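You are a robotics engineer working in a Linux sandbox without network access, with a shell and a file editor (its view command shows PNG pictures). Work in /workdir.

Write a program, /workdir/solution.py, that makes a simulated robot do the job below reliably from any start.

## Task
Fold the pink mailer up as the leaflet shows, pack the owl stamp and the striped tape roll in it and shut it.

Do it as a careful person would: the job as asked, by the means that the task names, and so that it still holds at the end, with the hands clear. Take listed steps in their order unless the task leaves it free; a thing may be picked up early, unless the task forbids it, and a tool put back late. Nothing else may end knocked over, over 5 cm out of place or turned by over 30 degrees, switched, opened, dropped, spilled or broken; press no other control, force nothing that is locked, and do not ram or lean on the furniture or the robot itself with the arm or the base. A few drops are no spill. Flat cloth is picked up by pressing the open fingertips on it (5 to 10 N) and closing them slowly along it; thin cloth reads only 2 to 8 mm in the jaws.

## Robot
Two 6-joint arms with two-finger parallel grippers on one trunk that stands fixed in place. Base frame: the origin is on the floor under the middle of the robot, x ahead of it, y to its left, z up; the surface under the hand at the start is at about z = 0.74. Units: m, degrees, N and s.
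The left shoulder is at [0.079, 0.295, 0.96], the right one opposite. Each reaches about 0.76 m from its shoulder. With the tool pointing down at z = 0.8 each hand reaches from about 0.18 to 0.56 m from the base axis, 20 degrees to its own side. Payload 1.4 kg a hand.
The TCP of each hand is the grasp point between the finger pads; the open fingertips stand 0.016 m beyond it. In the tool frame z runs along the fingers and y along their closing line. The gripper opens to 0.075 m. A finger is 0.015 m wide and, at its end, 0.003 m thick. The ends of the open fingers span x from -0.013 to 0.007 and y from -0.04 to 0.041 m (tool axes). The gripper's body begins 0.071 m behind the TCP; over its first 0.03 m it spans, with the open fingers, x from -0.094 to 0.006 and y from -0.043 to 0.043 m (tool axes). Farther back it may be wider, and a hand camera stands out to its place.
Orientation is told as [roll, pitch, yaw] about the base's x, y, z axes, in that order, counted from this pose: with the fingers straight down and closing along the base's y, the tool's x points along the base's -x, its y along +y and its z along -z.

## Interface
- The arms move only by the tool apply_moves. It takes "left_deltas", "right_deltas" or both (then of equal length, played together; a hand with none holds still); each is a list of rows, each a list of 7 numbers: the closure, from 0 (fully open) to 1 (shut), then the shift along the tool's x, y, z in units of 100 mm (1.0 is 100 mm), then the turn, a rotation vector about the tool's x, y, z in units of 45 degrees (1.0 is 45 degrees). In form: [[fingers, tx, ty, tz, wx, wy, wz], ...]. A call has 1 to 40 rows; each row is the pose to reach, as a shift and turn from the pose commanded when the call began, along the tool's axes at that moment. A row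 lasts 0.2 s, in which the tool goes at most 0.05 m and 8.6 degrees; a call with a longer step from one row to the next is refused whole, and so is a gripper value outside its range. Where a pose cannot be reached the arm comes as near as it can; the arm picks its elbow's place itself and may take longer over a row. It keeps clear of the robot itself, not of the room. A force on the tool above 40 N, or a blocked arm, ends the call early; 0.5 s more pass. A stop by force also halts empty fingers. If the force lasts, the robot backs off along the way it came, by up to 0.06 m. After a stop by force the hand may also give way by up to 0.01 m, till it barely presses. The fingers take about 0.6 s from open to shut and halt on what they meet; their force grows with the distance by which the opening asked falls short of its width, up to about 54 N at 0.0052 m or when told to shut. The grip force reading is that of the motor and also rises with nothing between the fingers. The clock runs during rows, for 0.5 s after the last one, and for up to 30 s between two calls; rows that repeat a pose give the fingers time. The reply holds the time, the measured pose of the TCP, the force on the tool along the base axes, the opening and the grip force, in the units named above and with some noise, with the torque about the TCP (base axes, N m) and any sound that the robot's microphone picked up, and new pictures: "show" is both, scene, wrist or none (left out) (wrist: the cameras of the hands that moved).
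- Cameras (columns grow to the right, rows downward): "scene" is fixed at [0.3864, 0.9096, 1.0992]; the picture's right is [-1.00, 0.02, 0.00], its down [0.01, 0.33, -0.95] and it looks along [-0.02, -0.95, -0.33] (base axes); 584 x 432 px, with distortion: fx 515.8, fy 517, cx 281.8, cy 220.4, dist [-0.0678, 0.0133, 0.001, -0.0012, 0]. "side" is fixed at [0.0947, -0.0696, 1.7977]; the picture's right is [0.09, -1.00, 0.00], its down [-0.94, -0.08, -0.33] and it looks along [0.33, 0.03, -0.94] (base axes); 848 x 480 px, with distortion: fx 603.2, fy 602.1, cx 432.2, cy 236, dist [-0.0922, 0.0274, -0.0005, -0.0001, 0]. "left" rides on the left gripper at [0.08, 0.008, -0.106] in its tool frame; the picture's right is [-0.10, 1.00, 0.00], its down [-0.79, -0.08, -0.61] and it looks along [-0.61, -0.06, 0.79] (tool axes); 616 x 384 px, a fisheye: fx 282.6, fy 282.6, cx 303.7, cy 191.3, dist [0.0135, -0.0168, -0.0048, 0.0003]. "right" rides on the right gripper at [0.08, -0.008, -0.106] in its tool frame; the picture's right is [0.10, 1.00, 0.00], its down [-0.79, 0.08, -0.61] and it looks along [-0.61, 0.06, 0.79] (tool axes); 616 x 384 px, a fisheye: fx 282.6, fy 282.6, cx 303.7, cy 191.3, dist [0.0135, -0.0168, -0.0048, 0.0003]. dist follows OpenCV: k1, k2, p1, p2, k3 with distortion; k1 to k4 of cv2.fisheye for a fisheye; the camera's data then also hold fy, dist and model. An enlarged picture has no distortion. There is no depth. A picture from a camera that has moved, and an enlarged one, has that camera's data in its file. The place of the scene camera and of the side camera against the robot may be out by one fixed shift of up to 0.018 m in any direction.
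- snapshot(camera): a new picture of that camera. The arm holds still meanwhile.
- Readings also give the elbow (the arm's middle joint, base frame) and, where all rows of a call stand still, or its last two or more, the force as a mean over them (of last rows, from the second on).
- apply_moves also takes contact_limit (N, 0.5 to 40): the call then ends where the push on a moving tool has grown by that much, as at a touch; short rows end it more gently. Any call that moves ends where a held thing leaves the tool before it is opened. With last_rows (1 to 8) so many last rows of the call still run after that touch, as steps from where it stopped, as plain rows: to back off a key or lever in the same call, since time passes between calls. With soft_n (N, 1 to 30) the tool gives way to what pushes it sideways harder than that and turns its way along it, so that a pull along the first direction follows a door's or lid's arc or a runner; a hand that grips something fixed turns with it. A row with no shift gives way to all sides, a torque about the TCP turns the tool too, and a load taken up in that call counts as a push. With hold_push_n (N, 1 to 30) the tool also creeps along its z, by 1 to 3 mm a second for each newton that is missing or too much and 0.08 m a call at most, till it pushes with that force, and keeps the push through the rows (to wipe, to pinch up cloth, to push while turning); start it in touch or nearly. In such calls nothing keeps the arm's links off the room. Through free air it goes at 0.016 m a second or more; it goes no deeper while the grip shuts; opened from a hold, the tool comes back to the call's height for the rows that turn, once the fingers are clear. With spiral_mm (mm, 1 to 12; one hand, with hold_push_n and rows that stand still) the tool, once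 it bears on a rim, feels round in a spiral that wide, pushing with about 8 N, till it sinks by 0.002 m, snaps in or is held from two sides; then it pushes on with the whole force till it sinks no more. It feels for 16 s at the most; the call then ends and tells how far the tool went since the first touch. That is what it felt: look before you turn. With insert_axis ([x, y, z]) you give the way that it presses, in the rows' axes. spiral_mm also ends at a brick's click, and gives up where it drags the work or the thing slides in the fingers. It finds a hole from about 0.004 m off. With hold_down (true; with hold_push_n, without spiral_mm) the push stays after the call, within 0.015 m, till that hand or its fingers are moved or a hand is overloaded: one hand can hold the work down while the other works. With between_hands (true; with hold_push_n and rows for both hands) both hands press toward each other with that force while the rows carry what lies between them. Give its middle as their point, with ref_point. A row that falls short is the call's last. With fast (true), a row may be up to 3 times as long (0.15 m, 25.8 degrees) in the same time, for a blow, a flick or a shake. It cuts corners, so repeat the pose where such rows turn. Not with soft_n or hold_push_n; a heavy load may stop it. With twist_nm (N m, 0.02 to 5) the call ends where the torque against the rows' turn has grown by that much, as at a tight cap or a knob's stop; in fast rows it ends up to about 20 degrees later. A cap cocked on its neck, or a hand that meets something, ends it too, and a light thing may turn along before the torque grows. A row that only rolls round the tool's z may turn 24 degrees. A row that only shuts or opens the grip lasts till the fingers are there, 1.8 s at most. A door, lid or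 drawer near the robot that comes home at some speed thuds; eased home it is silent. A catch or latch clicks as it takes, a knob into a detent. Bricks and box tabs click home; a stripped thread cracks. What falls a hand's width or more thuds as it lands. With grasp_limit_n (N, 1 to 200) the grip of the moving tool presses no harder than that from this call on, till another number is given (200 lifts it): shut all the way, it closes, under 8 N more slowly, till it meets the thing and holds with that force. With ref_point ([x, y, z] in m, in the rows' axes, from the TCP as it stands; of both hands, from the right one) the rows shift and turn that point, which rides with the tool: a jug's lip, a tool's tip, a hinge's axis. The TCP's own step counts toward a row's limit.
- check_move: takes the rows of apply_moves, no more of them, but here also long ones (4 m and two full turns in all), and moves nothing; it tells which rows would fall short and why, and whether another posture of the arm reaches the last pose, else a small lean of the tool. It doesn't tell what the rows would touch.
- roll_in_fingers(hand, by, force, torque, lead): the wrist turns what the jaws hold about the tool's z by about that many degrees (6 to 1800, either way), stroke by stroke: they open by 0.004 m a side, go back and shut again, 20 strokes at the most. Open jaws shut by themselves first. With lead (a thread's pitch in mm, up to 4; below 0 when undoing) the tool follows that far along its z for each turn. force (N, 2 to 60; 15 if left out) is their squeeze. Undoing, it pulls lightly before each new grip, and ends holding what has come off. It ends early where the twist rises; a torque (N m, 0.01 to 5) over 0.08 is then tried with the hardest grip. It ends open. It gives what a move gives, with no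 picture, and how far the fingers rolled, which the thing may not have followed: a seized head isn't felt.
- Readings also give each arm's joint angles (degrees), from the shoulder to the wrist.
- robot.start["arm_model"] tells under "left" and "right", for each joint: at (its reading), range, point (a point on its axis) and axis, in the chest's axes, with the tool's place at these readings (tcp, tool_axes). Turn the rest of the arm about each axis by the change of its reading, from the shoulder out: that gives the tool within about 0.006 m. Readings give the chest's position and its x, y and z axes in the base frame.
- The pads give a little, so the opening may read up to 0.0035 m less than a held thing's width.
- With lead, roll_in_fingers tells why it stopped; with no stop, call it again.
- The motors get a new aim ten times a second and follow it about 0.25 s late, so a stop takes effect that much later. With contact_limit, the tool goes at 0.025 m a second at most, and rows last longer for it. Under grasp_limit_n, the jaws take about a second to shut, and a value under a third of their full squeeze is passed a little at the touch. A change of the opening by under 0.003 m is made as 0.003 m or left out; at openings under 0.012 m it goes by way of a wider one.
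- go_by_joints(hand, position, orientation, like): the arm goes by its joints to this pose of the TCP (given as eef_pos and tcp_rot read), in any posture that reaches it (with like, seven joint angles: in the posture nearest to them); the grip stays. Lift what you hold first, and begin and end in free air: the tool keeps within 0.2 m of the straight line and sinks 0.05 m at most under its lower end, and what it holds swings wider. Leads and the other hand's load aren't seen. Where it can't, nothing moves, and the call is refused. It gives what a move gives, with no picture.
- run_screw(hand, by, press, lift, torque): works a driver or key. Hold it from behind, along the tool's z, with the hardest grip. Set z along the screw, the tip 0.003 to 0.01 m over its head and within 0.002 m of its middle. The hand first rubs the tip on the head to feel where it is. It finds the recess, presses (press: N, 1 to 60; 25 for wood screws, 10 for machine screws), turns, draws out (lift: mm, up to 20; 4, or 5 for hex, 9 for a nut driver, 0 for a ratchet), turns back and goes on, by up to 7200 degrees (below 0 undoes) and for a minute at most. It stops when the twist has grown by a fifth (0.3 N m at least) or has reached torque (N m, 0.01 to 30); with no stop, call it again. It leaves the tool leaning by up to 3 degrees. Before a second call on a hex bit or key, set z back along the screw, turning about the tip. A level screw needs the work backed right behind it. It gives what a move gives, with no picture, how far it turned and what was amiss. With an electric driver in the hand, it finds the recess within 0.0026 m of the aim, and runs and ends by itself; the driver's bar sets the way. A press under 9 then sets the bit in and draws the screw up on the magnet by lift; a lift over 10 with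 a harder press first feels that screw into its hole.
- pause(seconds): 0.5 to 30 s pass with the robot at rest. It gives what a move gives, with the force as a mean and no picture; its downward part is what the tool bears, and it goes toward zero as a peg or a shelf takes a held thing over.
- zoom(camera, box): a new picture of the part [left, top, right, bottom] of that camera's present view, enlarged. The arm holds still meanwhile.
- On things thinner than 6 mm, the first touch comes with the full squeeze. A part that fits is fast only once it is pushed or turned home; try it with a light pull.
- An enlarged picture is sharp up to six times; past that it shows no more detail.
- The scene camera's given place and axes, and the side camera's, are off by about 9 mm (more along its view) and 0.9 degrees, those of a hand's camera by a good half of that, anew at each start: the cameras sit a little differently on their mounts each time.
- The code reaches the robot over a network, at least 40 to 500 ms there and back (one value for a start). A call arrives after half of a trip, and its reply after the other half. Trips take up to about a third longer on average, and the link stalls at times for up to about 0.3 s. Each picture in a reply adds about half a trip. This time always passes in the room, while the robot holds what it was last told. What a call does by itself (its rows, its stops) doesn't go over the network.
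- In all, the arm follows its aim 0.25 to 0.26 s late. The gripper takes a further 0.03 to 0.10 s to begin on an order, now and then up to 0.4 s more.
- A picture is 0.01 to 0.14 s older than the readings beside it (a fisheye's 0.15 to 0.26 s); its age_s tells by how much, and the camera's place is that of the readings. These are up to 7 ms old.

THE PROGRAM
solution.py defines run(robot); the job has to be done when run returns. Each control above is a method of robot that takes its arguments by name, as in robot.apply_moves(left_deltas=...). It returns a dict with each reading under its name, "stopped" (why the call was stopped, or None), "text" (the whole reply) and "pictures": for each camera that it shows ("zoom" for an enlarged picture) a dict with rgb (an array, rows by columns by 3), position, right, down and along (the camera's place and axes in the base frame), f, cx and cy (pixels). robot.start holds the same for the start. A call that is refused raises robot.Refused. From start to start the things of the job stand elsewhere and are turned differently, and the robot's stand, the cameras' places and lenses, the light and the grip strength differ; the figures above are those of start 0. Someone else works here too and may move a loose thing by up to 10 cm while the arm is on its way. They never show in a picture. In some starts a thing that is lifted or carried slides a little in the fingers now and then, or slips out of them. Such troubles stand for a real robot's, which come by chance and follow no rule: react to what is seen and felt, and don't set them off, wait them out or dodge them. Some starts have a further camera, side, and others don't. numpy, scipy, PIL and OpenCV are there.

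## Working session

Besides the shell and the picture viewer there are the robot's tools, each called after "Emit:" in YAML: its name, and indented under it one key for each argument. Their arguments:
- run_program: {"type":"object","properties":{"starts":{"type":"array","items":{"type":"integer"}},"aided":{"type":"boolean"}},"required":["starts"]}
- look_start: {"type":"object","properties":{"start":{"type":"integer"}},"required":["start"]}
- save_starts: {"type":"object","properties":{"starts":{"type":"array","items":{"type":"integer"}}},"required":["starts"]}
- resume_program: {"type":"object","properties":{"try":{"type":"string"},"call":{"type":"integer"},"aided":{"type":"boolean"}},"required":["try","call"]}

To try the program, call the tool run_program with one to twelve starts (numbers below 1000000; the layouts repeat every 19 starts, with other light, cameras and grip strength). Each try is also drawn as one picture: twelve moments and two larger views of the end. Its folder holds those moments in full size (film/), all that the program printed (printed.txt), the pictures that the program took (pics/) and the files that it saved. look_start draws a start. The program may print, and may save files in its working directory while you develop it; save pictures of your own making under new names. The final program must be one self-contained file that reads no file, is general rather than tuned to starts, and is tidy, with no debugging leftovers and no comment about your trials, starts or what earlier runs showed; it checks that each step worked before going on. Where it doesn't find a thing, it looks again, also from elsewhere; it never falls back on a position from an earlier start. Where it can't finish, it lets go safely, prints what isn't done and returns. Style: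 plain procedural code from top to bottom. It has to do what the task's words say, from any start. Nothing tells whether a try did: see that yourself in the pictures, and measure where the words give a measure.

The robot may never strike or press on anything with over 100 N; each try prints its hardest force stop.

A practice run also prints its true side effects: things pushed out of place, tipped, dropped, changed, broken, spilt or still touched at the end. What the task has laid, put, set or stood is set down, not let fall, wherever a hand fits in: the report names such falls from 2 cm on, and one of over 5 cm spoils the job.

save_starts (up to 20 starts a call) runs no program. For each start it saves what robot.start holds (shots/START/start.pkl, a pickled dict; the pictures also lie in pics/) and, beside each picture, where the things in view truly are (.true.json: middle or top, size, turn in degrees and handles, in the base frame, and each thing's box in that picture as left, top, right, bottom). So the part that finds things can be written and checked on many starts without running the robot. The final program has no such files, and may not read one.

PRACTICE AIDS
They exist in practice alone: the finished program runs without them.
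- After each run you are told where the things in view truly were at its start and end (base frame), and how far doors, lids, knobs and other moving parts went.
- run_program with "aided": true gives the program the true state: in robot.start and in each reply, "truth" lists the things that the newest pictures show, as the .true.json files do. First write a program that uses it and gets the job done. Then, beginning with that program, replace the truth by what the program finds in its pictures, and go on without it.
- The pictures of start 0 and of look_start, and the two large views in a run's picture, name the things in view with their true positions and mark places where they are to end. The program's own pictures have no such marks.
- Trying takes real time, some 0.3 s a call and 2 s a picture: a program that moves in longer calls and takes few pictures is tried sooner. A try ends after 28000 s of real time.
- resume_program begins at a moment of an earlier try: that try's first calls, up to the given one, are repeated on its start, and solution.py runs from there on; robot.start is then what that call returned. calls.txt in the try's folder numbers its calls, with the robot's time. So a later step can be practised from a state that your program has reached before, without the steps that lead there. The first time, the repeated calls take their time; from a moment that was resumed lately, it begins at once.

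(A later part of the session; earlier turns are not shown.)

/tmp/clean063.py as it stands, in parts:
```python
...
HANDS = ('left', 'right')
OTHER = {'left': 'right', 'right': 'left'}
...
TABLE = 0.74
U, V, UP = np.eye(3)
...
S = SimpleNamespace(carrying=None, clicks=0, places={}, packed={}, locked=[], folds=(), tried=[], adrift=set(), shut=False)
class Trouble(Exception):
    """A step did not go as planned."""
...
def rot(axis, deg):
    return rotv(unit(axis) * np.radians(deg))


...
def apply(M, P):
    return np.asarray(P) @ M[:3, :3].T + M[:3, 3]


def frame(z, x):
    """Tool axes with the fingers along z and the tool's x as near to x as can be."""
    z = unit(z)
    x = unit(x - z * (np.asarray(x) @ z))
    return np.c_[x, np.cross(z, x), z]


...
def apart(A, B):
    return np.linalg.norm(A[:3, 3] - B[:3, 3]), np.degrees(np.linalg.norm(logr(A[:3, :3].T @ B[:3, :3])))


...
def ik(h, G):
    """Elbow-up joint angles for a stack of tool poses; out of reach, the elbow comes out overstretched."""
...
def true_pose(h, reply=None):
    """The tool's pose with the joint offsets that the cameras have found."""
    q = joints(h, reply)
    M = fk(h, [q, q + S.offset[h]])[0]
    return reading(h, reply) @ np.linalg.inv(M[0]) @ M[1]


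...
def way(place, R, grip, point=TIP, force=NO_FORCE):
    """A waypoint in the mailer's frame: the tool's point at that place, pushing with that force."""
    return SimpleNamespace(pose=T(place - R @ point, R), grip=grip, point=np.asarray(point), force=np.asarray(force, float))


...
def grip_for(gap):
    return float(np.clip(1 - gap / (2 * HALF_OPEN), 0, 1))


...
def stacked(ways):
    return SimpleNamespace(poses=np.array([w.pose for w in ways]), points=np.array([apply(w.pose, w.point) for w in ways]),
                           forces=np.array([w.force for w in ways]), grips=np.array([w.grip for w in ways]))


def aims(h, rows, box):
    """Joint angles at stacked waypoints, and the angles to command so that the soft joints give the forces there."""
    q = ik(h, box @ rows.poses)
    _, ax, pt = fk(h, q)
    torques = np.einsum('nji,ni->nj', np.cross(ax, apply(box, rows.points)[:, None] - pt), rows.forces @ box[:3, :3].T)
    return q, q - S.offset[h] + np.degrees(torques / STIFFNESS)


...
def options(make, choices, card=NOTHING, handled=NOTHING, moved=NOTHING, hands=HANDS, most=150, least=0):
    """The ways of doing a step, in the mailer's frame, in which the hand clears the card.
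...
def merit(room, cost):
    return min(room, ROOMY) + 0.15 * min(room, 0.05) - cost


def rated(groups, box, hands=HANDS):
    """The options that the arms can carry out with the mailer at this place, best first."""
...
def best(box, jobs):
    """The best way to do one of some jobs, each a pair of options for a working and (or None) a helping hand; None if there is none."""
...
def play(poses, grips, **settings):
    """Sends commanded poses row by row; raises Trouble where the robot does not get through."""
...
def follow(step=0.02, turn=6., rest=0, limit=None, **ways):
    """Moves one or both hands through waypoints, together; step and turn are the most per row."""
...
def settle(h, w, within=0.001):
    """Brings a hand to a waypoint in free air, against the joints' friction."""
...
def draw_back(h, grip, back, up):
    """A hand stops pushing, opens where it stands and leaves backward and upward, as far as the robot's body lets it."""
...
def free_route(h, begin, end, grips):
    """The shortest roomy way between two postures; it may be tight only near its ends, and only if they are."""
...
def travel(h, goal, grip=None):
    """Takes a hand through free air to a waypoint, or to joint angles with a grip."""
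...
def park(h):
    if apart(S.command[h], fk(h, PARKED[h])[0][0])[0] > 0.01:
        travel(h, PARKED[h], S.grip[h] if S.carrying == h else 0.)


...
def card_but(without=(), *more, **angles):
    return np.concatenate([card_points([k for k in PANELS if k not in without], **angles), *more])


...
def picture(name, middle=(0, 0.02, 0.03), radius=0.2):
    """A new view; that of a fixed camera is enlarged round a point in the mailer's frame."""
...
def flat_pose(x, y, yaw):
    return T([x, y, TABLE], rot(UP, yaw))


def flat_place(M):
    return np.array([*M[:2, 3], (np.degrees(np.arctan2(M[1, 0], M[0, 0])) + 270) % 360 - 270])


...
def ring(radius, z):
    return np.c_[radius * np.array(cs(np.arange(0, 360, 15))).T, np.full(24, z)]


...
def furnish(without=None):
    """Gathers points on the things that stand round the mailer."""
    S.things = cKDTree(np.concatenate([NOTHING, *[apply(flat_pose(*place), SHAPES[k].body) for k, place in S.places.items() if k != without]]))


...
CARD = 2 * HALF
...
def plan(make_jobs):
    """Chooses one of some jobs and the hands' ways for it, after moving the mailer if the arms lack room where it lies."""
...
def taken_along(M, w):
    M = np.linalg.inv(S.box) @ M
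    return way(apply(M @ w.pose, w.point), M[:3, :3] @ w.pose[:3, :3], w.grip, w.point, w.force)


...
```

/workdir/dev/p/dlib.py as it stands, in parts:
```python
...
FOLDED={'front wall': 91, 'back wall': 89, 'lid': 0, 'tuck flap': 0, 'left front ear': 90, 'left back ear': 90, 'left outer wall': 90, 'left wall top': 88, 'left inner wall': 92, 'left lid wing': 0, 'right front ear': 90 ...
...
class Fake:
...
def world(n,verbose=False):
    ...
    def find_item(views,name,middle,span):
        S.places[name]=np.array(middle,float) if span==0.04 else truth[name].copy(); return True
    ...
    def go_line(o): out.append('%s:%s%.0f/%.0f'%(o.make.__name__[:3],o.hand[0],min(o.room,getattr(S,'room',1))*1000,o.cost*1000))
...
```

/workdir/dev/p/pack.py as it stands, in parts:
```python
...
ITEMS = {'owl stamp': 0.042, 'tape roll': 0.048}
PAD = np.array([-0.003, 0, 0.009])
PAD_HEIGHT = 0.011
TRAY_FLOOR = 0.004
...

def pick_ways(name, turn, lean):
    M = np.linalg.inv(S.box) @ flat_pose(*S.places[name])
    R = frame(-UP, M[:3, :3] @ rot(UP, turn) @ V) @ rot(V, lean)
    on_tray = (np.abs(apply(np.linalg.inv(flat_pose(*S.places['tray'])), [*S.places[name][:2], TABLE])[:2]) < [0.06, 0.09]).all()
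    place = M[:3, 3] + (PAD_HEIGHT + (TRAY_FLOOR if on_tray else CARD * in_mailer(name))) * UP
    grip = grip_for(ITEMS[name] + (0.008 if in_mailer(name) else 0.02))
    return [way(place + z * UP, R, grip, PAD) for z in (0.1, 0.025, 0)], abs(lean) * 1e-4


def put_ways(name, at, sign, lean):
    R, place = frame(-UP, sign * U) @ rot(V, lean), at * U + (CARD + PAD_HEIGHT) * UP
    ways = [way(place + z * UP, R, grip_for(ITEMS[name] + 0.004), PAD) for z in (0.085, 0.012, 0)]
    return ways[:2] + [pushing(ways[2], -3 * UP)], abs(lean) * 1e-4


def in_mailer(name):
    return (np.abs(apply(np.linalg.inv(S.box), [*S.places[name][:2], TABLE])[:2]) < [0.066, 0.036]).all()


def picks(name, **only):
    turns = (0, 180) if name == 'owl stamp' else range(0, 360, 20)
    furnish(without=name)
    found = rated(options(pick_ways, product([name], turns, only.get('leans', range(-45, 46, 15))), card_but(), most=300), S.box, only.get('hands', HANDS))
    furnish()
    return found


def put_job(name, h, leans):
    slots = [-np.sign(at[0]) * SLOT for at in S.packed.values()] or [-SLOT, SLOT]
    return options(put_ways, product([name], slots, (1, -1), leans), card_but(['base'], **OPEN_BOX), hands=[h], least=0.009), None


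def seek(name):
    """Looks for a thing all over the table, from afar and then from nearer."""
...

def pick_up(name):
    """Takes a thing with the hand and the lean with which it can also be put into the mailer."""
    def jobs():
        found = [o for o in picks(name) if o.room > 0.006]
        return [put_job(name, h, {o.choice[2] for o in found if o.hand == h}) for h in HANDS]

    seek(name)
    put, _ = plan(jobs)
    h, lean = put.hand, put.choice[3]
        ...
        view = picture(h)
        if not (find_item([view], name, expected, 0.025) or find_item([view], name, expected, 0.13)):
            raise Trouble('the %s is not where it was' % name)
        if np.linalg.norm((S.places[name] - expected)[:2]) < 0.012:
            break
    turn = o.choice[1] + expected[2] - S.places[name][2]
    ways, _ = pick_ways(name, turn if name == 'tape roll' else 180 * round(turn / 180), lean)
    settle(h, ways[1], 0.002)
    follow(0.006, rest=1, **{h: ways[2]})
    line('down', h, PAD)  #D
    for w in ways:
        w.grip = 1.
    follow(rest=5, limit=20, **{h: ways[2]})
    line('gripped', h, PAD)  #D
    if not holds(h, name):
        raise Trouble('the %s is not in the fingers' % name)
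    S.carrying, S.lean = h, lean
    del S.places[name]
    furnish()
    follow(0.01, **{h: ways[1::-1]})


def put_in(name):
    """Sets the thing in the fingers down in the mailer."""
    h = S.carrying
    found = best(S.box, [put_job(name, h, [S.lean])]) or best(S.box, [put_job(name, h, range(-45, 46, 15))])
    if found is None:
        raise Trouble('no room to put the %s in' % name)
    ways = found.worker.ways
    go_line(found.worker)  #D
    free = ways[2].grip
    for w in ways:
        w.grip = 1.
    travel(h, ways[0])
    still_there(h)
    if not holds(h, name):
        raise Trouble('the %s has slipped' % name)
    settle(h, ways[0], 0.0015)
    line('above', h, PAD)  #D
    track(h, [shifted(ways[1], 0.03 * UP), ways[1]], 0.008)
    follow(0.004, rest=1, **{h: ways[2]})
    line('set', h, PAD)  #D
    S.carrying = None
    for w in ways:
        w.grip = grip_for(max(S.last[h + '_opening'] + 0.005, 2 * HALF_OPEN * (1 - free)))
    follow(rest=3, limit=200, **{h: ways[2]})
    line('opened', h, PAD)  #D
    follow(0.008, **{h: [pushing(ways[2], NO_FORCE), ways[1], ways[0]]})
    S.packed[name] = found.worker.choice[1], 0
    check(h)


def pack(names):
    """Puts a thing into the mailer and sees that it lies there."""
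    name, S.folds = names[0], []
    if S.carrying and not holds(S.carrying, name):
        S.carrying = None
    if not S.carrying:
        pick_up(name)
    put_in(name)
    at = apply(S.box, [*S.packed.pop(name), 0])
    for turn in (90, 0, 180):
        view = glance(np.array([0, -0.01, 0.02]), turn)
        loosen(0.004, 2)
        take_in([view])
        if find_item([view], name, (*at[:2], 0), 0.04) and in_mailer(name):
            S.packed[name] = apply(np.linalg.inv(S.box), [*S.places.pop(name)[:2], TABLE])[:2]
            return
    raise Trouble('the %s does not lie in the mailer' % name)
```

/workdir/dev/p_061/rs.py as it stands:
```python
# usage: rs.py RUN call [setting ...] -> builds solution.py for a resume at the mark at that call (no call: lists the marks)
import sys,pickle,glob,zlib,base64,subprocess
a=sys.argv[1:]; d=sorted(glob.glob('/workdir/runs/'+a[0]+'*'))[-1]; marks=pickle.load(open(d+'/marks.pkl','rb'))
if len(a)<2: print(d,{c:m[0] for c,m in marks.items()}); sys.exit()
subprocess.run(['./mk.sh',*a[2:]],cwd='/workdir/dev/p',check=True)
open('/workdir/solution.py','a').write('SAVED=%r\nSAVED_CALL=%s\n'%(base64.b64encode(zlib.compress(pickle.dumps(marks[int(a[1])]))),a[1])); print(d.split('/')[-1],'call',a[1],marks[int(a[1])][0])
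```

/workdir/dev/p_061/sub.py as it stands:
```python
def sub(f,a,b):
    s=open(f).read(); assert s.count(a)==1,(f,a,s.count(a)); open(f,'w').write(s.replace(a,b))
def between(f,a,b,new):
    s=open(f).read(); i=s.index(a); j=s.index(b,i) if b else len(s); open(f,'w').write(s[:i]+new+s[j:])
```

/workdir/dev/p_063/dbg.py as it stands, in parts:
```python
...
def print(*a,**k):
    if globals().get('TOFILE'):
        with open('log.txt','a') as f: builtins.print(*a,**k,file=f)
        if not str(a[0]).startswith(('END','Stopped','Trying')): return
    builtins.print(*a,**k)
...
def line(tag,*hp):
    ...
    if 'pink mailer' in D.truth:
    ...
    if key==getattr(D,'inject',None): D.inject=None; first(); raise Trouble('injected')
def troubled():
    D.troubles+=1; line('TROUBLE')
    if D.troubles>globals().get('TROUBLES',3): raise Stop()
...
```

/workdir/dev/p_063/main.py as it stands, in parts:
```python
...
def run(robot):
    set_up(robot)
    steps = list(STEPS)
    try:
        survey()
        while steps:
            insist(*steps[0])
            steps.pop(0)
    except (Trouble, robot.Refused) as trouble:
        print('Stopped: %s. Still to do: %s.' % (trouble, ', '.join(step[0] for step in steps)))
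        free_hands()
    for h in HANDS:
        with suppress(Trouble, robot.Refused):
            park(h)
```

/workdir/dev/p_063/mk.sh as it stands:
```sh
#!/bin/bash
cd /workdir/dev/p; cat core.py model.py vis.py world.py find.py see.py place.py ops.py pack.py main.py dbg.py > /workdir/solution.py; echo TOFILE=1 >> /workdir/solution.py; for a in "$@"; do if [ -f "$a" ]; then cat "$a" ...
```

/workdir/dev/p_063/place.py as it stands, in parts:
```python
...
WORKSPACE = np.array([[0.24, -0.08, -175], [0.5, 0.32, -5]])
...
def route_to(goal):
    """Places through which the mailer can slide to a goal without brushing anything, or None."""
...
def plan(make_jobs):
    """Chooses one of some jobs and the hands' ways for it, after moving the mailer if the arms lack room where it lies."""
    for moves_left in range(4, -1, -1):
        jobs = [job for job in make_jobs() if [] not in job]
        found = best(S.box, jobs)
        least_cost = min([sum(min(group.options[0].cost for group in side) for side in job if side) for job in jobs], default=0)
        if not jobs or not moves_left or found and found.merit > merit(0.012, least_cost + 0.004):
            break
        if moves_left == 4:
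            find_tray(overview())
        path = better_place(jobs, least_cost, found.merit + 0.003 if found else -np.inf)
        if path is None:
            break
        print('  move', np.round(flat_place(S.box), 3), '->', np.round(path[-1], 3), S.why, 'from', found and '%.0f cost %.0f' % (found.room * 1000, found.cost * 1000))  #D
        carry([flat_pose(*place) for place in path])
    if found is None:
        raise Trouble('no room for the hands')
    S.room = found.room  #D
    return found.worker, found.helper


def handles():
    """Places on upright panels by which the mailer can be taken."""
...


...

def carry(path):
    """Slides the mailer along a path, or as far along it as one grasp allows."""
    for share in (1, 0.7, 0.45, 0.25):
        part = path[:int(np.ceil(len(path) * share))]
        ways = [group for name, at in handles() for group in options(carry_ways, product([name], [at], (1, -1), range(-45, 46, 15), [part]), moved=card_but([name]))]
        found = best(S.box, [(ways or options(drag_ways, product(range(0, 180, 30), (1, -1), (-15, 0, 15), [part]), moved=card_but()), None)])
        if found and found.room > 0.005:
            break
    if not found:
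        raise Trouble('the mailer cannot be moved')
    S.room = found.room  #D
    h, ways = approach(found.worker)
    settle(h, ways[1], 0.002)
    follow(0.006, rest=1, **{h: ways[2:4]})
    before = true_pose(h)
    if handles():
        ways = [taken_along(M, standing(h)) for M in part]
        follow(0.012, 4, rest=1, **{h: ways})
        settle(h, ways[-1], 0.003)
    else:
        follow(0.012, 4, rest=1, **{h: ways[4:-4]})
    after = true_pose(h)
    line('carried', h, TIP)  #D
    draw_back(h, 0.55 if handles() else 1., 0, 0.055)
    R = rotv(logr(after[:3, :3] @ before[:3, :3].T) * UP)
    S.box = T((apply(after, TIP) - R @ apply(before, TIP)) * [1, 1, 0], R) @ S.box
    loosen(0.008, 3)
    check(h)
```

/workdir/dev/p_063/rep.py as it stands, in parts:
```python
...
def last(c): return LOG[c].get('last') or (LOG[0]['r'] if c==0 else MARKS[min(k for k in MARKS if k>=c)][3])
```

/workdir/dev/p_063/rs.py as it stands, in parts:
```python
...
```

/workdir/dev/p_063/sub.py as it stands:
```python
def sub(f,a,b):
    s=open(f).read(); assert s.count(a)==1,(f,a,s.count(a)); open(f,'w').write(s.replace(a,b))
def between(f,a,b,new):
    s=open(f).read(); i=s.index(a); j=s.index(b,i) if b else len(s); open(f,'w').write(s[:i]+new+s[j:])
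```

```bash
cd /workdir/dev/p; export OMP_NUM_THREADS=1 OPENBLAS_NUM_THREADS=1
PYTHONPATH=. python3 - <<'EOF'
from sub import *
s=open('pack.py').read()
a=s.index('def pick_ways'); b=s.index('def put_ways')
s=s[:a]+'''def pick_ways(name, turn, lean, higher):
    """The fingers close on a thing's sides; higher up where the tray's rim is in the way."""
    M = np.linalg.inv(S.box) @ flat_pose(*S.places[name])
    R = frame(-UP, M[:3, :3] @ rot(UP, turn) @ V) @ rot(V, lean)
    on_tray = (np.abs(apply(np.linalg.inv(flat_pose(*S.places['tray'])), [*S.places[name][:2], TABLE])[:2]) < [0.06, 0.09]).all()
    place = M[:3, 3] + (PAD_HEIGHT + higher + (TRAY_FLOOR if on_tray else CARD * in_mailer(name))) * UP
    longer = 0.008 * (name == 'owl stamp' and turn % 180 > 0)
    grip = grip_for(ITEMS[name] + longer + (0.008 if in_mailer(name) else 0.02))
    ways = [way(place + z * UP, R, grip, PAD) for z in (0.1, 0.025, 0)] + [way(place, R, grip_for(ITEMS[name] + longer), PAD)]
    return ways, abs(lean) * 1e-4 + 2 * higher + longer


'''+s[b:]
a=s.index('def picks'); b=s.index('def put_job')
s=s[:a]+'''def picks(name, hands=HANDS, leans=range(-45, 46, 15)):
    turns = range(0, 360, 90 if name == 'owl stamp' else 20)
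    furnish(without=name)
    found = rated(options(pick_ways, product([name], turns, leans, (0, 0.005)), card_but(), most=300), S.box, hands)
    furnish()
    return found


'''+s[b:]
a=s.index('def pick_up'); b=s.index("    follow(0.006, rest=1, **{h: ways[2]})\n    line('down'")
s=s[:a]+'''def has_moved(h, name):
    """Has a hand look at a thing and tells whether it lies elsewhere than thought."""
    view, expected = picture(h), S.places[name]
    if not (find_item([view], name, expected, 0.025) or find_item([view], name, expected, 0.13)):
        raise Trouble('the %s is not where it was' % name)
    return np.linalg.norm((S.places[name] - expected)[:2]) > 0.012


def reach_for(h, name, lean):
    """Brings the open hand just over a thing, following it if it is moved; gives the waypoints to take it."""
    for _ in range(5):
        found = picks(name, [h], [lean])
        if not found:
            raise Trouble('the %s is out of reach' % name)
        o, yaw = min(found, key=lambda o: apart(S.box @ o.ways[0].pose, S.command[h])[1] * 4e-5 - merit(o.room, o.cost)), S.places[name][2]
        go_line(o)  #D
        travel(h, o.ways[0])
        if has_moved(h, name):
            continue
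        turn = o.choice[1] + yaw - S.places[name][2]
        ways, _ = pick_ways(name, turn if name == 'tape roll' else 90 * round(turn / 90), *o.choice[2:])
        settle(h, ways[1], 0.002)
        if not has_moved(h, name):
            return ways[:3]
        follow(0.01, **{h: ways[0]})
    raise Trouble('the %s does not lie still' % name)


def pick_up(name):
    """Takes a thing with the hand and the lean with which it can also be put into the mailer."""
    def jobs():
        found = [o for o in picks(name) if o.room > 0.006]
        return [put_job(name, h, {o.choice[2] for o in found if o.hand == h}) for h in HANDS]

    seek(name)
    put, _ = plan(jobs)
    h, lean = put.hand, put.choice[3]
    park(OTHER[h])
    ways = reach_for(h, name, lean)
'''+s[b:]
open('pack.py','w').write(s)
EOF
cat > dpack.py <<'EOF'
# dry packing only, things anywhere on the tray.  dpack.py seed...
import sys; sys.path.insert(0,'/workdir/dev/p')
from dlib import *
for seed in map(int,sys.argv[1:]):
    n=seed%19; G,S=world(n); rng=np.random.default_rng(seed); t=time.time()
    S.angles.update({k:a+rng.normal()*2 for k,a in FOLDED.items()}); S.locked=['left','right']
    for h in G['HANDS']: S.offset[h]=rng.normal(size=6)*[0.6,0.6,0.6,2,2,2.5]
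    while 1:
        b=np.array([0.39,0.14,-90])+rng.normal(size=3)*[0.03,0.04,25]
        if G['card_room'](b[None])[0]>0.02: break
    S.box=G['flat_pose'](*b); tray=G['flat_pose'](*S.places['tray']); name=['owl stamp','tape roll'][rng.integers(2)]; other=[k for k in G['ITEMS'] if k!=name][0]
    while 1:
        p=G['TRUTH'][name]+[*rng.uniform(0.03,0.1)*np.array(G['cs'](rng.uniform(0,360))),rng.normal()*10]
        body=G['apply'](G['flat_pose'](*p),G['SHAPES'][name].body); loc=G['apply'](np.linalg.inv(tray),body)[:,:2]
        inside=(np.abs(loc)<[0.057,0.087]).all(); outside=(np.abs(loc)>[0.063,0.093]).any(1).all() and os.environ.get('OFF')
        if (inside or outside) and G['cdist'](body,G['apply'](G['flat_pose'](*G['TRUTH'][other]),G['SHAPES'][other].body)).min()>0.004 and np.linalg.norm((p-G['TRUTH'][other])[:2])>0.047 and p[0]>S.edge+0.03 and p[1]>-0.36: break
    G['TRUTH'][name]=p; ok='ok'; old=G['go_line']
    G['go_line']=lambda o:(old(o),o.make.__name__=='pick_ways' and G['OUT'].append(str(o.choice[1:])))
    try: G['insist'](*G['STEPS'][7])
    except G['Trouble'] as e: ok='FAIL '+str(e)
    print(seed,n,ok,name,np.round(G['apply'](np.linalg.inv(tray),[*p[:2],0])[:2],3),np.round(p,3),'%.0fs'%(time.time()-t),' '.join(x for x in G['OUT'] if x[:3] not in('pre','cla','way'))[:200],flush=True)
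EOF
(timeout 560 python3 dpack.py $(seq 0 2 200) > /tmp/n1.txt 2>&1 &) ; timeout 560 python3 dpack.py $(seq 1 2 200) > /tmp/n2.txt 2>&1; cat /tmp/n1.txt /tmp/n2.txt | wc -l; cat /tmp/n1.txt /tmp/n2.txt | grep -v " ok "; cat /tmp/n1.txt /tmp/n2.txt | head -24
```

```text
61
0 0 ok tape roll [-0.032 0.055] [0.414 -0.035 118.235] 23s car:l85/0 pic:r22/2 (180, -15, 0) put:r22/2 car:l84/0 pic:r9/2 (100, -15, 0) put:r20/4
2 2 ok owl stamp [0.032 -0.025] [0.393 -0.204 78.059] 20s car:l61/0 car:l57/0 pic:r13/10 (90, -15, 0) put:r20/2 pic:r19/2 (40, -15, 0) put:r19/4
4 4 ok tape roll [0.029 -0.059] [0.515 -0.271 146.49] 17s car:l51/0 pic:r14/2 (0, -15, 0) put:r14/2 pic:r6/3 (0, -30, 0) put:r15/8
6 6 ok tape roll [-0.03 -0.058] [0.356 -0.25 -181.886] 21s car:l68/0 car:l78/0 pic:r22/2 (0, -15, 0) put:r22/2 car:l82/0 pic:r6/2 (320, -15, 0) put:r20/4
8 8 ok tape roll [-0.025 0.018] [0.494 -0.231 -23.636] 20s car:l66/0 car:l79/0 pic:r23/3 (180, -30, 0) put:r23/3 car:l85/0 pic:r20/2 (80, -15, 0) put:r20/4
10 10 ok owl stamp [-0.03 -0.024] [0.471 -0.169 70.85] 16s car:l51/0 pic:r12/10 (90, -15, 0) put:r12/2 pic:r13/3 (260, -30, 0) put:r13/8
12 12 ok tape roll [0.031 -0.01] [0.539 -0.123 114.384] 14s pic:r13/3 (0, -30, 0) put:r13/3 pic:r13/3 (300, -30, 0) put:r13/8
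14 14 ok owl stamp [0.007 -0.049] [0.57 -0.193 149.943] 17s car:l51/0 car:l51/0 pic:r17/10 (270, -15, 0) put:r22/2 car:l51/0 pic:r22/2 (260, -15, 0) put:r22/4
16 16 ok owl stamp [-0.03 -0.053] [0.379 -0.078 -64.03] 7s car:l61/0 pic:l4/2 (180, -15, 0) put:l14/2 pic:l12/3 (40, -30, 0) put:l12/6
18 18 ok tape roll [0.02 -0.017] [0.511 -0.181 45.973] 17s car:l52/0 pic:r17/3 (0, -30, 0) put:r17/3 pic:r13/3 (60, -30, 0) put:r13/8
20 1 ok owl stamp [0.026 -0.015] [0.441 -0.251 -52.797] 21s car:l63/0 pic:r5/2 (180, -15, 0) put:r14/2 pic:r15/3 (60, -30, 0) put:r15/8
22 3 ok tape roll [0.029 -0.029] [0.373 -0.293 -79.038] 23s car:l50/0 car:l50/0 pic:r20/2 (0, -15, 0) put:r20/2 pic:r19/2 (140, -15, 0) put:r19/4
24 5 ok tape roll [-0.032 -0.059] [0.332 -0.271 -5.24] 21s car:l60/0 pic:l13/11 (90, -30, 0) put:l16/3 car:l69/0 car:l76/0 pic:r6/2 (140, -15, 0) put:r22/4
26 7 ok tape roll [0.02 0.016] [0.433 -0.115 -80.297] 6s car:l60/0 pic:l14/10 (90, -15, 0) put:l16/2 pic:l16/3 (120, -30, 0) put:l16/6
28 9 ok tape roll [0.025 -0.014] [0.332 -0.206 -33.466] 24s car:l56/0 car:l87/0 pic:r13/10 (270, -15, 0) put:r22/2 car:l77/0 pic:r20/2 (200, -15, 0) put:r20/4
30 11 ok tape roll [0.031 -0.011] [0.512 -0.24 47.333] 20s car:l63/0 pic:r22/2 (0, -15, 0) put:r22/2 car:l67/0 pic:r21/2 (0, -15, 0) put:r22/4
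32 13 ok owl stamp [0.029 -0.031] [0.382 -0.212 -46.917] 22s car:l63/0 car:l68/0 pic:r17/10 (90, -15, 0) put:r22/2 car:l72/0 pic:r20/2 (260, -15, 0) put:r20/4
34 15 ok tape roll [0.016 0.016] [0.525 -0.106 132.079] 17s car:l49/0 pic:r19/2 (180, -15, 0) put:r19/2 car:l61/0 pic:r16/2 (40, -15, 0) put:r16/4
36 17 ok owl stamp [0.032 0.019] [0.321 -0.037 -97.372] 6s car:l68/0 car:l54/0 pic:l6/0 (180, 0, 0) put:l17/0 pic:l17/2 (80, -15, 0) put:l17/4
38 0 ok owl stamp [0.019 -0.014] [0.449 -0.113 7.568] 25s car:l62/0 car:l70/0 pic:r12/2 (0, -15, 0) put:r22/2 car:l71/0 pic:r20/2 (0, -15, 0) put:r20/4
40 2 ok tape roll [0.03 0.014] [0.354 -0.199 88.022] 18s car:l75/0 car:l71/0 pic:r22/0 (0, 0, 0) put:r22/0 pic:r22/2 (80, -15, 0) put:r22/4
42 4 ok owl stamp [-0.022 0.012] [0.455 -0.207 -160.082] 21s car:l73/0 car:l67/0 pic:r7/2 (0, -15, 0) put:r22/2 car:l80/0 pic:r20/2 (20, -15, 0) put:r20/4
44 6 ok owl stamp [-0.029 0.024] [0.387 -0.174 168.186] 20s car:l51/0 pic:r3/2 (0, -15, 0) put:r12/2 pic:r13/3 (300, -30, 0) put:r13/8
46 8 ok tape roll [0.03 0.063] [0.564 -0.236 8.913] 19s car:l74/0 pic:r19/2 (180, -15, 0) put:r19/2 car:l77/0 pic:r6/2 (120, -15, 0) put:r20/4
```

```bash
cd /workdir/dev/p; export OMP_NUM_THREADS=1 OPENBLAS_NUM_THREADS=1
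sed -i 's/abs(lean) \* 1e-4 + 2 \* higher + longer/abs(lean) * 1e-4 + 0.6 * higher + longer/' pack.py
(timeout 280 python3 dpack.py $(seq 0 2 200) > /tmp/n1.txt 2>&1 &) ; OFF=1 timeout 280 python3 dpack.py $(seq 1 2 200) > /tmp/n2.txt 2>&1; cat /tmp/n1.txt /tmp/n2.txt | wc -l; cat /tmp/n1.txt /tmp/n2.txt | sed 's/car:[lr][0-9/]* //g' | cut -c1-170
```

```text
31
0 0 ok tape roll [-0.032 0.055] [0.414 -0.035 118.235] 21s pic:r22/2 (180, -15, 0) put:r22/2 pic:r12/5 (100, -15, 0.005) put:r20/4
2 2 ok owl stamp [0.032 -0.025] [0.393 -0.204 78.059] 21s pic:r17/12 (90, -15, 0.005) put:r20/2 pic:r19/2 (40, -15, 0) put:r19/4
4 4 ok tape roll [0.029 -0.059] [0.515 -0.271 146.49] 17s pic:r14/2 (0, -15, 0) put:r14/2 pic:r9/6 (0, -30, 0.005) put:r15/8
6 6 ok tape roll [-0.03 -0.058] [0.356 -0.25 -181.886] 21s pic:r22/2 (0, -15, 0) put:r22/2 pic:r10/5 (320, -15, 0.005) put:r20/4
8 8 ok tape roll [-0.025 0.018] [0.494 -0.231 -23.636] 19s pic:r23/3 (180, -30, 0) put:r23/3 pic:r20/2 (80, -15, 0) put:r20/4
10 10 ok owl stamp [-0.03 -0.024] [0.471 -0.169 70.85] 16s pic:r12/10 (90, -15, 0) put:r12/2 pic:r13/3 (260, -30, 0) put:r13/8
12 12 ok tape roll [0.031 -0.01] [0.539 -0.123 114.384] 13s pic:r13/3 (0, -30, 0) put:r13/3 pic:r13/3 (300, -30, 0) put:r13/8
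14 14 ok owl stamp [0.007 -0.049] [0.57 -0.193 149.943] 16s pic:r17/10 (270, -15, 0) put:r22/2 pic:r22/2 (260, -15, 0) put:r22/4
16 16 ok owl stamp [-0.03 -0.053] [0.379 -0.078 -64.03] 7s pic:l8/5 (180, -15, 0.005) put:l14/2 pic:l12/3 (40, -30, 0) put:l12/6
18 18 ok tape roll [0.02 -0.017] [0.511 -0.181 45.973] 16s pic:r17/3 (0, -30, 0) put:r17/3 pic:r13/3 (60, -30, 0) put:r13/8
20 1 ok owl stamp [0.026 -0.015] [0.441 -0.251 -52.797] 18s pic:r9/5 (180, -15, 0.005) put:r14/2 pic:r15/3 (60, -30, 0) put:r15/8
22 3 ok tape roll [0.029 -0.029] [0.373 -0.293 -79.038] 22s pic:r20/2 (0, -15, 0) put:r20/2 pic:r19/2 (140, -15, 0) put:r19/4
24 5 ok tape roll [-0.032 -0.059] [0.332 -0.271 -5.24] 22s pic:l13/11 (90, -30, 0) put:l16/3 pic:r9/5 (140, -15, 0.005) put:r22/4
26 7 ok tape roll [0.02 0.016] [0.433 -0.115 -80.297] 6s pic:l14/10 (90, -15, 0) put:l16/2 pic:l16/3 (120, -30, 0) put:l16/6
28 9 ok tape roll [0.025 -0.014] [0.332 -0.206 -33.466] 22s pic:r13/10 (270, -15, 0) put:r22/2 pic:r20/2 (200, -15, 0) put:r20/4
30 11 ok tape roll [0.031 -0.011] [0.512 -0.24 47.333] 19s pic:r22/2 (0, -15, 0) put:r22/2 pic:r21/2 (0, -15, 0) put:r22/4
1 1 ok owl stamp [0.001 -0.125] [0.34 -0.303 -39.152] 22s pic:r22/2 (180, -15, 0) put:r22/2 pic:r20/2 (120, -15, 0) put:r20/4
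3 3 ok tape roll [-0.09 -0.048] [0.272 -0.226 -80.713] 18s pic:r22/2 (0, -15, 0) put:r22/2 pic:r16/2 (100, -15, 0) put:r20/5
5 5 ok tape roll [-0.019 -0.118] [0.385 -0.3 5.979] 13s pic:r13/10 (270, -15, 0) put:r13/2 pic:r14/3 (40, -30, 0) put:r14/8
7 7 ok owl stamp [-0.02 -0.016] [0.386 -0.098 -61.368] 15s pic:r11/5 (180, -15, 0.005) put:r18/2 pic:r22/2 (200, -15, 0) put:r22/4
9 9 ok tape roll [0.03 -0.057] [0.375 -0.212 -30.556] 21s pic:r13/10 (270, -15, 0) put:r21/2 pic:r10/5 (160, -15, 0.005) put:r20/4
11 11 ok tape roll [0.032 -0.029] [0.496 -0.25 64.109] 31s pic:r22/2 (0, -15, 0) put:r22/2 pic:r20/2 (340, -15, 0) put:r20/4
13 13 ok tape roll [0.028 0.06] [0.447 -0.149 -160.01] 7s pic:l12/11 (90, -30, 0) put:l16/3 pic:l9/6 (200, -30, 0.005) put:l15/8
15 15 FAIL could not pack the stamp and the tape tape roll [-0.094 0.026] [0.483 -0.004 145.616] 11s pic:r19/2 (180, -15, 0) put:r19/2 !no room for the hands !no room for
17 17 ok owl stamp [0.027 0.054] [0.286 -0.037 -108.545] 16s pic:r8/14 (270, -30, 0.005) put:r17/3 pic:r20/2 (140, -15, 0) put:r20/4
19 0 ok owl stamp [-0.085 -0.084] [0.333 -0.159 -7.964] 21s pic:r14/10 (90, -15, 0) put:r14/2 pic:r11/0 (20, 0, 0) put:r11/3
21 2 ok owl stamp [-0.021 -0.015] [0.373 -0.255 67.725] 20s pic:r11/5 (0, -15, 0.005) put:r22/2 pic:r20/2 (20, -15, 0) put:r20/4
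23 4 ok owl stamp [-0.094 0.07] [0.377 -0.158 -159.519] 18s pic:r23/11 (270, -30, 0) put:r23/3 pic:r14/3 (20, -30, 0) put:r14/8
25 6 ok owl stamp [0.004 0.133] [0.457 -0.084 169.969] 18s pic:r22/2 (0, -15, 0) put:r22/2 pic:r20/2 (300, -15, 0) put:r20/4
27 8 ok tape roll [-0.103 0.027] [0.443 -0.171 -15.264] 20s pic:r22/2 (180, -15, 0) put:r22/2 pic:r20/2 (60, -15, 0) put:r20/4
29 10 ok owl stamp [0.098 -0.032] [0.513 -0.048 80.82] 18s pic:r13/11 (90, -30, 0) put:r13/3 pic:r20/2 (260, -15, 0) put:r20/4
```

```bash
cd /workdir/dev/p; export OMP_NUM_THREADS=1 OPENBLAS_NUM_THREADS=1
PYTHONPATH=. python3 - <<'EOF'
from sub import *
s=open('pack.py').read()
a=s.index('def reach_for'); b=s.index("    follow(0.006, rest=1, **{h: ways[2]})\n    line('down'")
s=s[:a]+'''def reach_for(name, hands, leans):
    """Brings an open hand just over a thing, following it if it is moved; gives the hand, its lean and the waypoints to take it."""
    for _ in range(5):
        found = picks(name, hands, leans)
        if not found:
            raise Trouble('the %s is out of reach' % name)
        o = min(found, key=lambda o: apart(S.box @ o.ways[0].pose, S.command[o.hand])[1] * 4e-5 - merit(o.room, o.cost))
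        h, heading = o.hand, o.choice[1] + S.places[name][2]
        go_line(o)  #D
        park(OTHER[h])
        travel(h, o.ways[0])
        if has_moved(h, name):
            continue
        turn = heading - S.places[name][2]
        ways, _ = pick_ways(name, turn if name == 'tape roll' else 90 * round(turn / 90), *o.choice[2:])
        settle(h, ways[1], 0.002)
        if not has_moved(h, name):
            return h, o.choice[2], ways[:3]
        follow(0.01, **{h: ways[0]})
    raise Trouble('the %s does not lie still' % name)


def make_way(name):
    """Slides the mailer off a thing that lies too near it for the hands."""
    goals = np.clip(flat_place(S.box) + ring(0.08, 0), *WORKSPACE)
    for goal in sorted(goals, key=lambda goal: -np.linalg.norm((goal - S.places[name])[:2]))[:12]:
        path = route_to(goal)
        if path is not None:
            return carry(path)


def pick_up(name):
    """Takes a thing with the hand and the lean with which it can also be put into the mailer."""
    def jobs():
        found = [o for o in picks(name) if o.room > 0.006]
        return [put_job(name, h, {o.choice[2] for o in found if o.hand == h}) for h in HANDS]

    seek(name)
    if any(puts for puts, _ in jobs()):
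        put, _ = plan(jobs)
        h, lean, ways = reach_for(name, [put.hand], [put.choice[3]])
    else:
        if not in_mailer(name):
            make_way(name)
        h, lean, ways = reach_for(name, HANDS, (0, -15, -30))
'''+s[b:]
open('pack.py','w').write(s)
sub('pack.py',"""    found = best(S.box, [put_job(name, h, [S.lean])]) or best(S.box, [put_job(name, h, range(-45, 46, 15))])
    if found is None:
        raise Trouble('no room to put the %s in' % name)
    ways = found.worker.ways
    go_line(found.worker)  #D
    free = ways[2].grip
    for w in ways:
        w.grip = 1.
    travel(h, ways[0])
""","""    found = best(S.box, [put_job(name, h, [S.lean])])
    o = found.worker if found else plan(lambda: [put_job(name, h, [S.lean])])[0]
    go_line(o)  #D
    ways, free = o.ways, o.ways[2].grip
    for w in ways:
        w.grip = 1.
    park(OTHER[h])
    inject_drop(h, ways[0])  #D
    travel(h, ways[0])
""")
sub('pack.py',"S.packed[name] = found.worker.choice[1], 0","S.packed[name] = o.choice[1], 0")
sub('place.py',"carry([flat_pose(*place) for place in path])","carry(path)")
sub('place.py',"""    for share in (1, 0.7, 0.45, 0.25):
        part = path[:int(np.ceil(len(path) * share))]
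        ways = [group for name, at in handles() for group in options(carry_ways, product([name], [at], (1, -1), range(-45, 46, 15), [part]), moved=card_but([name]))]
""","""    free = [h for h in HANDS if h != S.carrying]
    for share in (1, 0.7, 0.45, 0.25):
        part = [flat_pose(*place) for place in path[:int(np.ceil(len(path) * share))]]
        ways = [group for name, at in handles()
                for group in options(carry_ways, product([name], [at], (1, -1), range(-45, 46, 15), [part]), moved=card_but([name]), hands=free)]
""")
s=open('dbg.py').read()
s=s.replace("def troubled():","""def inject_drop(h,w):
    if not globals().get('DROPS'): return
    share=DROPS.pop(0)
    if share is None: return
    end=aims(h,stacked([w]),S.box)[1][0]; path=free_route(h,ik(h,S.command[h])[0],end,{1.})
    travel(h,path[int(share*(len(path)-1))],1.); line('dropping',h,PAD); print('   at',true_pose(h)[:3,3].round(3))
    play({h:[S.command[h]]*4},{h:[0.,0.,1.,1.]})
    raise Trouble('injected drop')
def troubled():""")
open('dbg.py','w').write(s)
EOF
grep -n "carry(" *.py | grep -v "^d"; OFF=1 python3 dpack.py 15 | cut -c1-300;  (OFF=1 timeout 500 python3 dpack.py $(seq 300 2 500) > /tmp/n1.txt 2>&1 &) ; OFF=1 timeout 500 python3 dpack.py $(seq 301 2 500) > /tmp/n2.txt 2>&1; cat /tmp/n1.txt /tmp/n2.txt | wc -l; cat /tmp/n1.txt /tmp/n2.txt | grep '!\|FAIL\|Error\|File' | cut -c1-300
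```

```text
pack.py:97:            return carry(path)
place.py:103:        carry(path)
place.py:134:def carry(path):
15 15 ok tape roll [-0.094 0.026] [0.483 -0.004 145.616] 17s car:l66/0 pic:r19/2 (180, -15, 0) put:r19/2 car:l74/0 !no room for the hands car:l73/0 pic:r20/6 (40, -30, 0.005) put:r11/8
60
338 15 FAIL could not pack the stamp and the tape tape roll [0.001 0.134] [0.622 -0.039 136.856] 13s car:l69/0 pic:r18/3 (180, -30, 0) put:r18/3 car:l71/0 !the tape roll is out of reach car:l79/0 !the tape roll is out of reach car:l81/0 !the tape roll is out of reach car:l97/0 !the tape roll is out 
354 12 FAIL could not pack the stamp and the tape owl stamp [0.087 0.04] [0.613 -0.11 151.902] 5s car:l58/0 !the owl stamp is out of reach car:l37/0 !the owl stamp is out of reach car:l34/0 !the owl stamp is out of reach car:l32/0 !the owl stamp is out of reach car:l30/0 !the owl stamp is out of r
337 14 FAIL could not pack the stamp and the tape owl stamp [0.128 -0.048] [0.634 -0.09 138.829] 5s car:l67/0 !the owl stamp is out of reach car:l50/0 !the owl stamp is out of reach car:l55/0 !the owl stamp is out of reach car:l80/0 !the owl stamp is out of reach car:l71/0 !the owl stamp is out of r
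```

```bash
cd /workdir/dev/p; export OMP_NUM_THREADS=1 OPENBLAS_NUM_THREADS=1
PYTHONPATH=. python3 - <<'EOF'
from sub import *
sub('pack.py',"S.carrying, S.lean = h, lean","S.carrying, S.taken = h, SimpleNamespace(lean=lean, box=S.box, ways=ways)")
s=open('pack.py').read().replace('[S.lean]','[S.taken.lean]')
s=s.replace('''def pack(names):''','''def put_back(h):
    """Sets the thing in the fingers down where it was taken."""
    ways = [taken_along(S.taken.box, w) for w in S.taken.ways]
    travel(h, ways[0])
    follow(0.006, rest=1, **{h: ways[1:]})
    S.carrying = None
    draw_back(h, grip_for(S.last[h + '_opening'] + 0.01), 0, 0.09)


def pack(names):''')
open('pack.py','w').write(s)
sub('main.py',"""        with suppress(Trouble, robot.Refused):
            park(h)""","""        with suppress(Trouble, robot.Refused):
            if S.carrying == h:
                put_back(h)
            park(h)""")
EOF
sed -n '/^def pick_up/,$p' pack.py; python3 rs.py 061_start94 558 "STOP='shut the lid'"
```

```text
def pick_up(name):
    """Takes a thing with the hand and the lean with which it can also be put into the mailer."""
    def jobs():
        found = [o for o in picks(name) if o.room > 0.006]
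        return [put_job(name, h, {o.choice[2] for o in found if o.hand == h}) for h in HANDS]

    seek(name)
    if any(puts for puts, _ in jobs()):
        put, _ = plan(jobs)
        h, lean, ways = reach_for(name, [put.hand], [put.choice[3]])
    else:
        if not in_mailer(name):
            make_way(name)
        h, lean, ways = reach_for(name, HANDS, (0, -15, -30))
    follow(0.006, rest=1, **{h: ways[2]})
    line('down', h, PAD)  #D
    for w in ways:
        w.grip = 1.
    follow(rest=5, limit=20, **{h: ways[2]})
    line('gripped', h, PAD)  #D
    if not holds(h, name):
        raise Trouble('the %s is not in the fingers' % name)
    S.carrying, S.taken = h, SimpleNamespace(lean=lean, box=S.box, ways=ways)
    del S.places[name]
    furnish()
    follow(0.01, **{h: ways[1::-1]})


def put_in(name):
    """Sets the thing in the fingers down in the mailer."""
    h = S.carrying
    found = best(S.box, [put_job(name, h, [S.taken.lean])])
    o = found.worker if found else plan(lambda: [put_job(name, h, [S.taken.lean])])[0]
    go_line(o)  #D
    ways, free = o.ways, o.ways[2].grip
    for w in ways:
        w.grip = 1.
    park(OTHER[h])
    inject_drop(h, ways[0])  #D
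    travel(h, ways[0])
    still_there(h)
    if not holds(h, name):
        raise Trouble('the %s has slipped' % name)
    settle(h, ways[0], 0.0015)
    line('above', h, PAD)  #D
    track(h, [shifted(ways[1], 0.03 * UP), ways[1]], 0.008)
    follow(0.004, rest=1, **{h: ways[2]})
    line('set', h, PAD)  #D
    S.carrying = None
    for w in ways:
        w.grip = grip_for(max(S.last[h + '_opening'] + 0.005, 2 * HALF_OPEN * (1 - free)))
    follow(rest=3, limit=200, **{h: ways[2]})
    line('opened', h, PAD)  #D
    follow(0.008, **{h: [pushing(ways[2], NO_FORCE), ways[1], ways[0]]})
    S.packed[name] = o.choice[1], 0
    check(h)


def put_back(h):
    """Sets the thing in the fingers down where it was taken."""
    ways = [taken_along(S.taken.box, w) for w in S.taken.ways]
    travel(h, ways[0])
    follow(0.006, rest=1, **{h: ways[1:]})
    S.carrying = None
    draw_back(h, grip_for(S.last[h + '_opening'] + 0.01), 0, 0.09)


def pack(names):
    """Puts a thing into the mailer and sees that it lies there."""
    name, S.folds = names[0], []
    if S.carrying and not holds(S.carrying, name):
        S.carrying = None
    if not S.carrying:
        pick_up(name)
    put_in(name)
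    at = apply(S.box, [*S.packed.pop(name), 0])
    for turn in (90, 0, 180):
        view = glance(np.array([0, -0.01, 0.02]), turn)
        loosen(0.004, 2)
        take_in([view])
        if find_item([view], name, (*at[:2], 0), 0.04) and in_mailer(name):
            S.packed[name] = apply(np.linalg.inv(S.box), [*S.places.pop(name)[:2], TABLE])[:2]
            return
    raise Trouble('the %s does not lie in the mailer' % name)
061_start94 call 558 lock the sides
```

Emit:
resume_program:
  try: "061_start94"
  call: 558
  aided: true

```text
start 94: the program ran to its end; ended at 1407 s after 171 calls; force stops 0; side effects: none; picture: runs/065_start94/film.png
truly, at the start (base frame, m): pink mailer middle [0.471, 0.235, 0.741], turned -57.0 degrees; owl stamp middle [0.473, -0.136, 0.753], turned -156.0 degrees; pink mailer inside top [0.475, 0.238, 0.743], turned -57.0 degrees; striped tape roll middle [0.5, -0.213, 0.753], turned 19.0 degrees; order tray middle [0.486, -0.174, 0.744], turned -161.0 degrees; pink mailer left inner wall middle [0.368, 0.393, 0.741], turned to -0.0 degrees (shut 90.0, open 0.0); pink mailer left wall top middle [0.386, 0.365, 0.741], turned to -0.0 degrees (shut 90.0, open 0.0); pink mailer right front ear middle [0.462, 0.101, 0.741], turned to -0.0 degrees (shut 90.0, open 0.0); pink mailer left outer wall middle [0.405, 0.336, 0.741], turned to -0.0 degrees (shut 90.0, open 0.0); pink mailer left front ear middle [0.344, 0.28, 0.741], turned to -0.0 degrees (shut 90.0, open 0.0); pink mailer left back ear middle [0.48, 0.37, 0.741], turned to 0.0 degrees (shut 90.0, open 0.0); pink mailer front wall middle [0.402, 0.19, 0.741], turned to 0.0 degrees (shut 90.0, open 0.0); pink mailer right inner wall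 middle [0.575, 0.078, 0.741], turned to -0.0 degrees (shut 90.0, open 0.0); pink mailer right wall top middle [0.556, 0.106, 0.741], turned to -0.0 degrees (shut 90.0, open 0.0); pink mailer right outer wall middle [0.537, 0.135, 0.741], turned to -0.0 degrees (shut 90.0, open 0.0); pink mailer left lid wing middle [0.554, 0.409, 0.741], turned to 0.0 degrees (shut 90.0, open 0.0)
truly, at the end (base frame, m): pink mailer middle [0.397, 0.109, 0.741], turned -92.0 degrees; owl stamp middle [0.398, 0.077, 0.752], turned 178.0 degrees; pink mailer inside top [0.401, 0.109, 0.743], turned -92.0 degrees; striped tape roll middle [0.4, 0.136, 0.752], turned 90.0 degrees; pink mailer tuck flap middle [0.451, 0.108, 0.932], turned to 0.0 degrees (shut 90.0, open 0.0); pink mailer right lid wing middle [0.425, 0.032, 0.855], turned to 93.0 degrees (shut 90.0, open 0.0); pink mailer right wall top middle [0.395, 0.024, 0.805], turned to 89.7 degrees (shut 90.0, open 0.0); pink mailer lid middle [0.45, 0.108, 0.854], turned to -0.8 degrees (shut 90.0, open 0.0); pink mailer right back ear middle [0.424, 0.023, 0.772], turned to 89.4 degrees (shut 90.0, open 0.0); pink mailer right outer wall middle [0.395, 0.021, 0.773], turned to 89.6 degrees (shut 90.0, open 0.0); pink mailer right inner wall middle [0.395, 0.028, 0.774], turned to 89.7 degrees (shut 90.0, open 0.0); pink mailer right front ear middle [0.366, 0.025, 0.771], turned to 89.4 degrees (shut 90.0, open 0.0); pink mailer left lid wing middle [0.452, 0.208, 0.854], turned to 0.1 degrees (shut 90.0, open 0.0); pink mailer back wall middle [0.449, 0.108, 0.773], turned to 89.9 degrees (shut 90.0, open 0.0); order tray middle [0.486, -0.176, 0.744], turned -160.0 degrees; pink mailer left wall top middle [0.4, 0.194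, 0.805], turned to 89.9 degrees (shut 90.0, open 0.0)
truly, parts that move: pink mailer left inner wall turns from 90 (shut) to 0 (open) degrees: -0 at the start, -0 to 101.3 on the way, 89.5 at the end; pink mailer left wall top turns from 90 (shut) to 0 (open) degrees: -0 at the start, -1 to 99 on the way, 89.9 at the end; pink mailer right front ear turns from 90 (shut) to 0 (open) degrees: -0 at the start, -58.2 to 172 on the way, 89.4 at the end; pink mailer left outer wall turns from 90 (shut) to 0 (open) degrees: -0 at the start, -0.2 to 90.5 on the way, 89.6 at the end; pink mailer left front ear turns from 90 (shut) to 0 (open) degrees: -0 at the start, -58.9 to 172 on the way, 89.4 at the end; pink mailer left back ear turns from 90 (shut) to 0 (open) degrees: 0 at the start, 0 to 165 on the way, 89.4 at the end; pink mailer front wall turns from 90 (shut) to 0 (open) degrees: 0 at the start, 0 to 155.1 on the way, 90.2 at the end; pink mailer right inner wall turns from 90 (shut) to 0 (open) degrees: -0 at the start, -0 to 108.9 on the way, 89.7 at the end
Trying again to pack the stamp and the tape: the tape roll is not where it was
END cpu38 ['shut the lid'] troubles 1
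```

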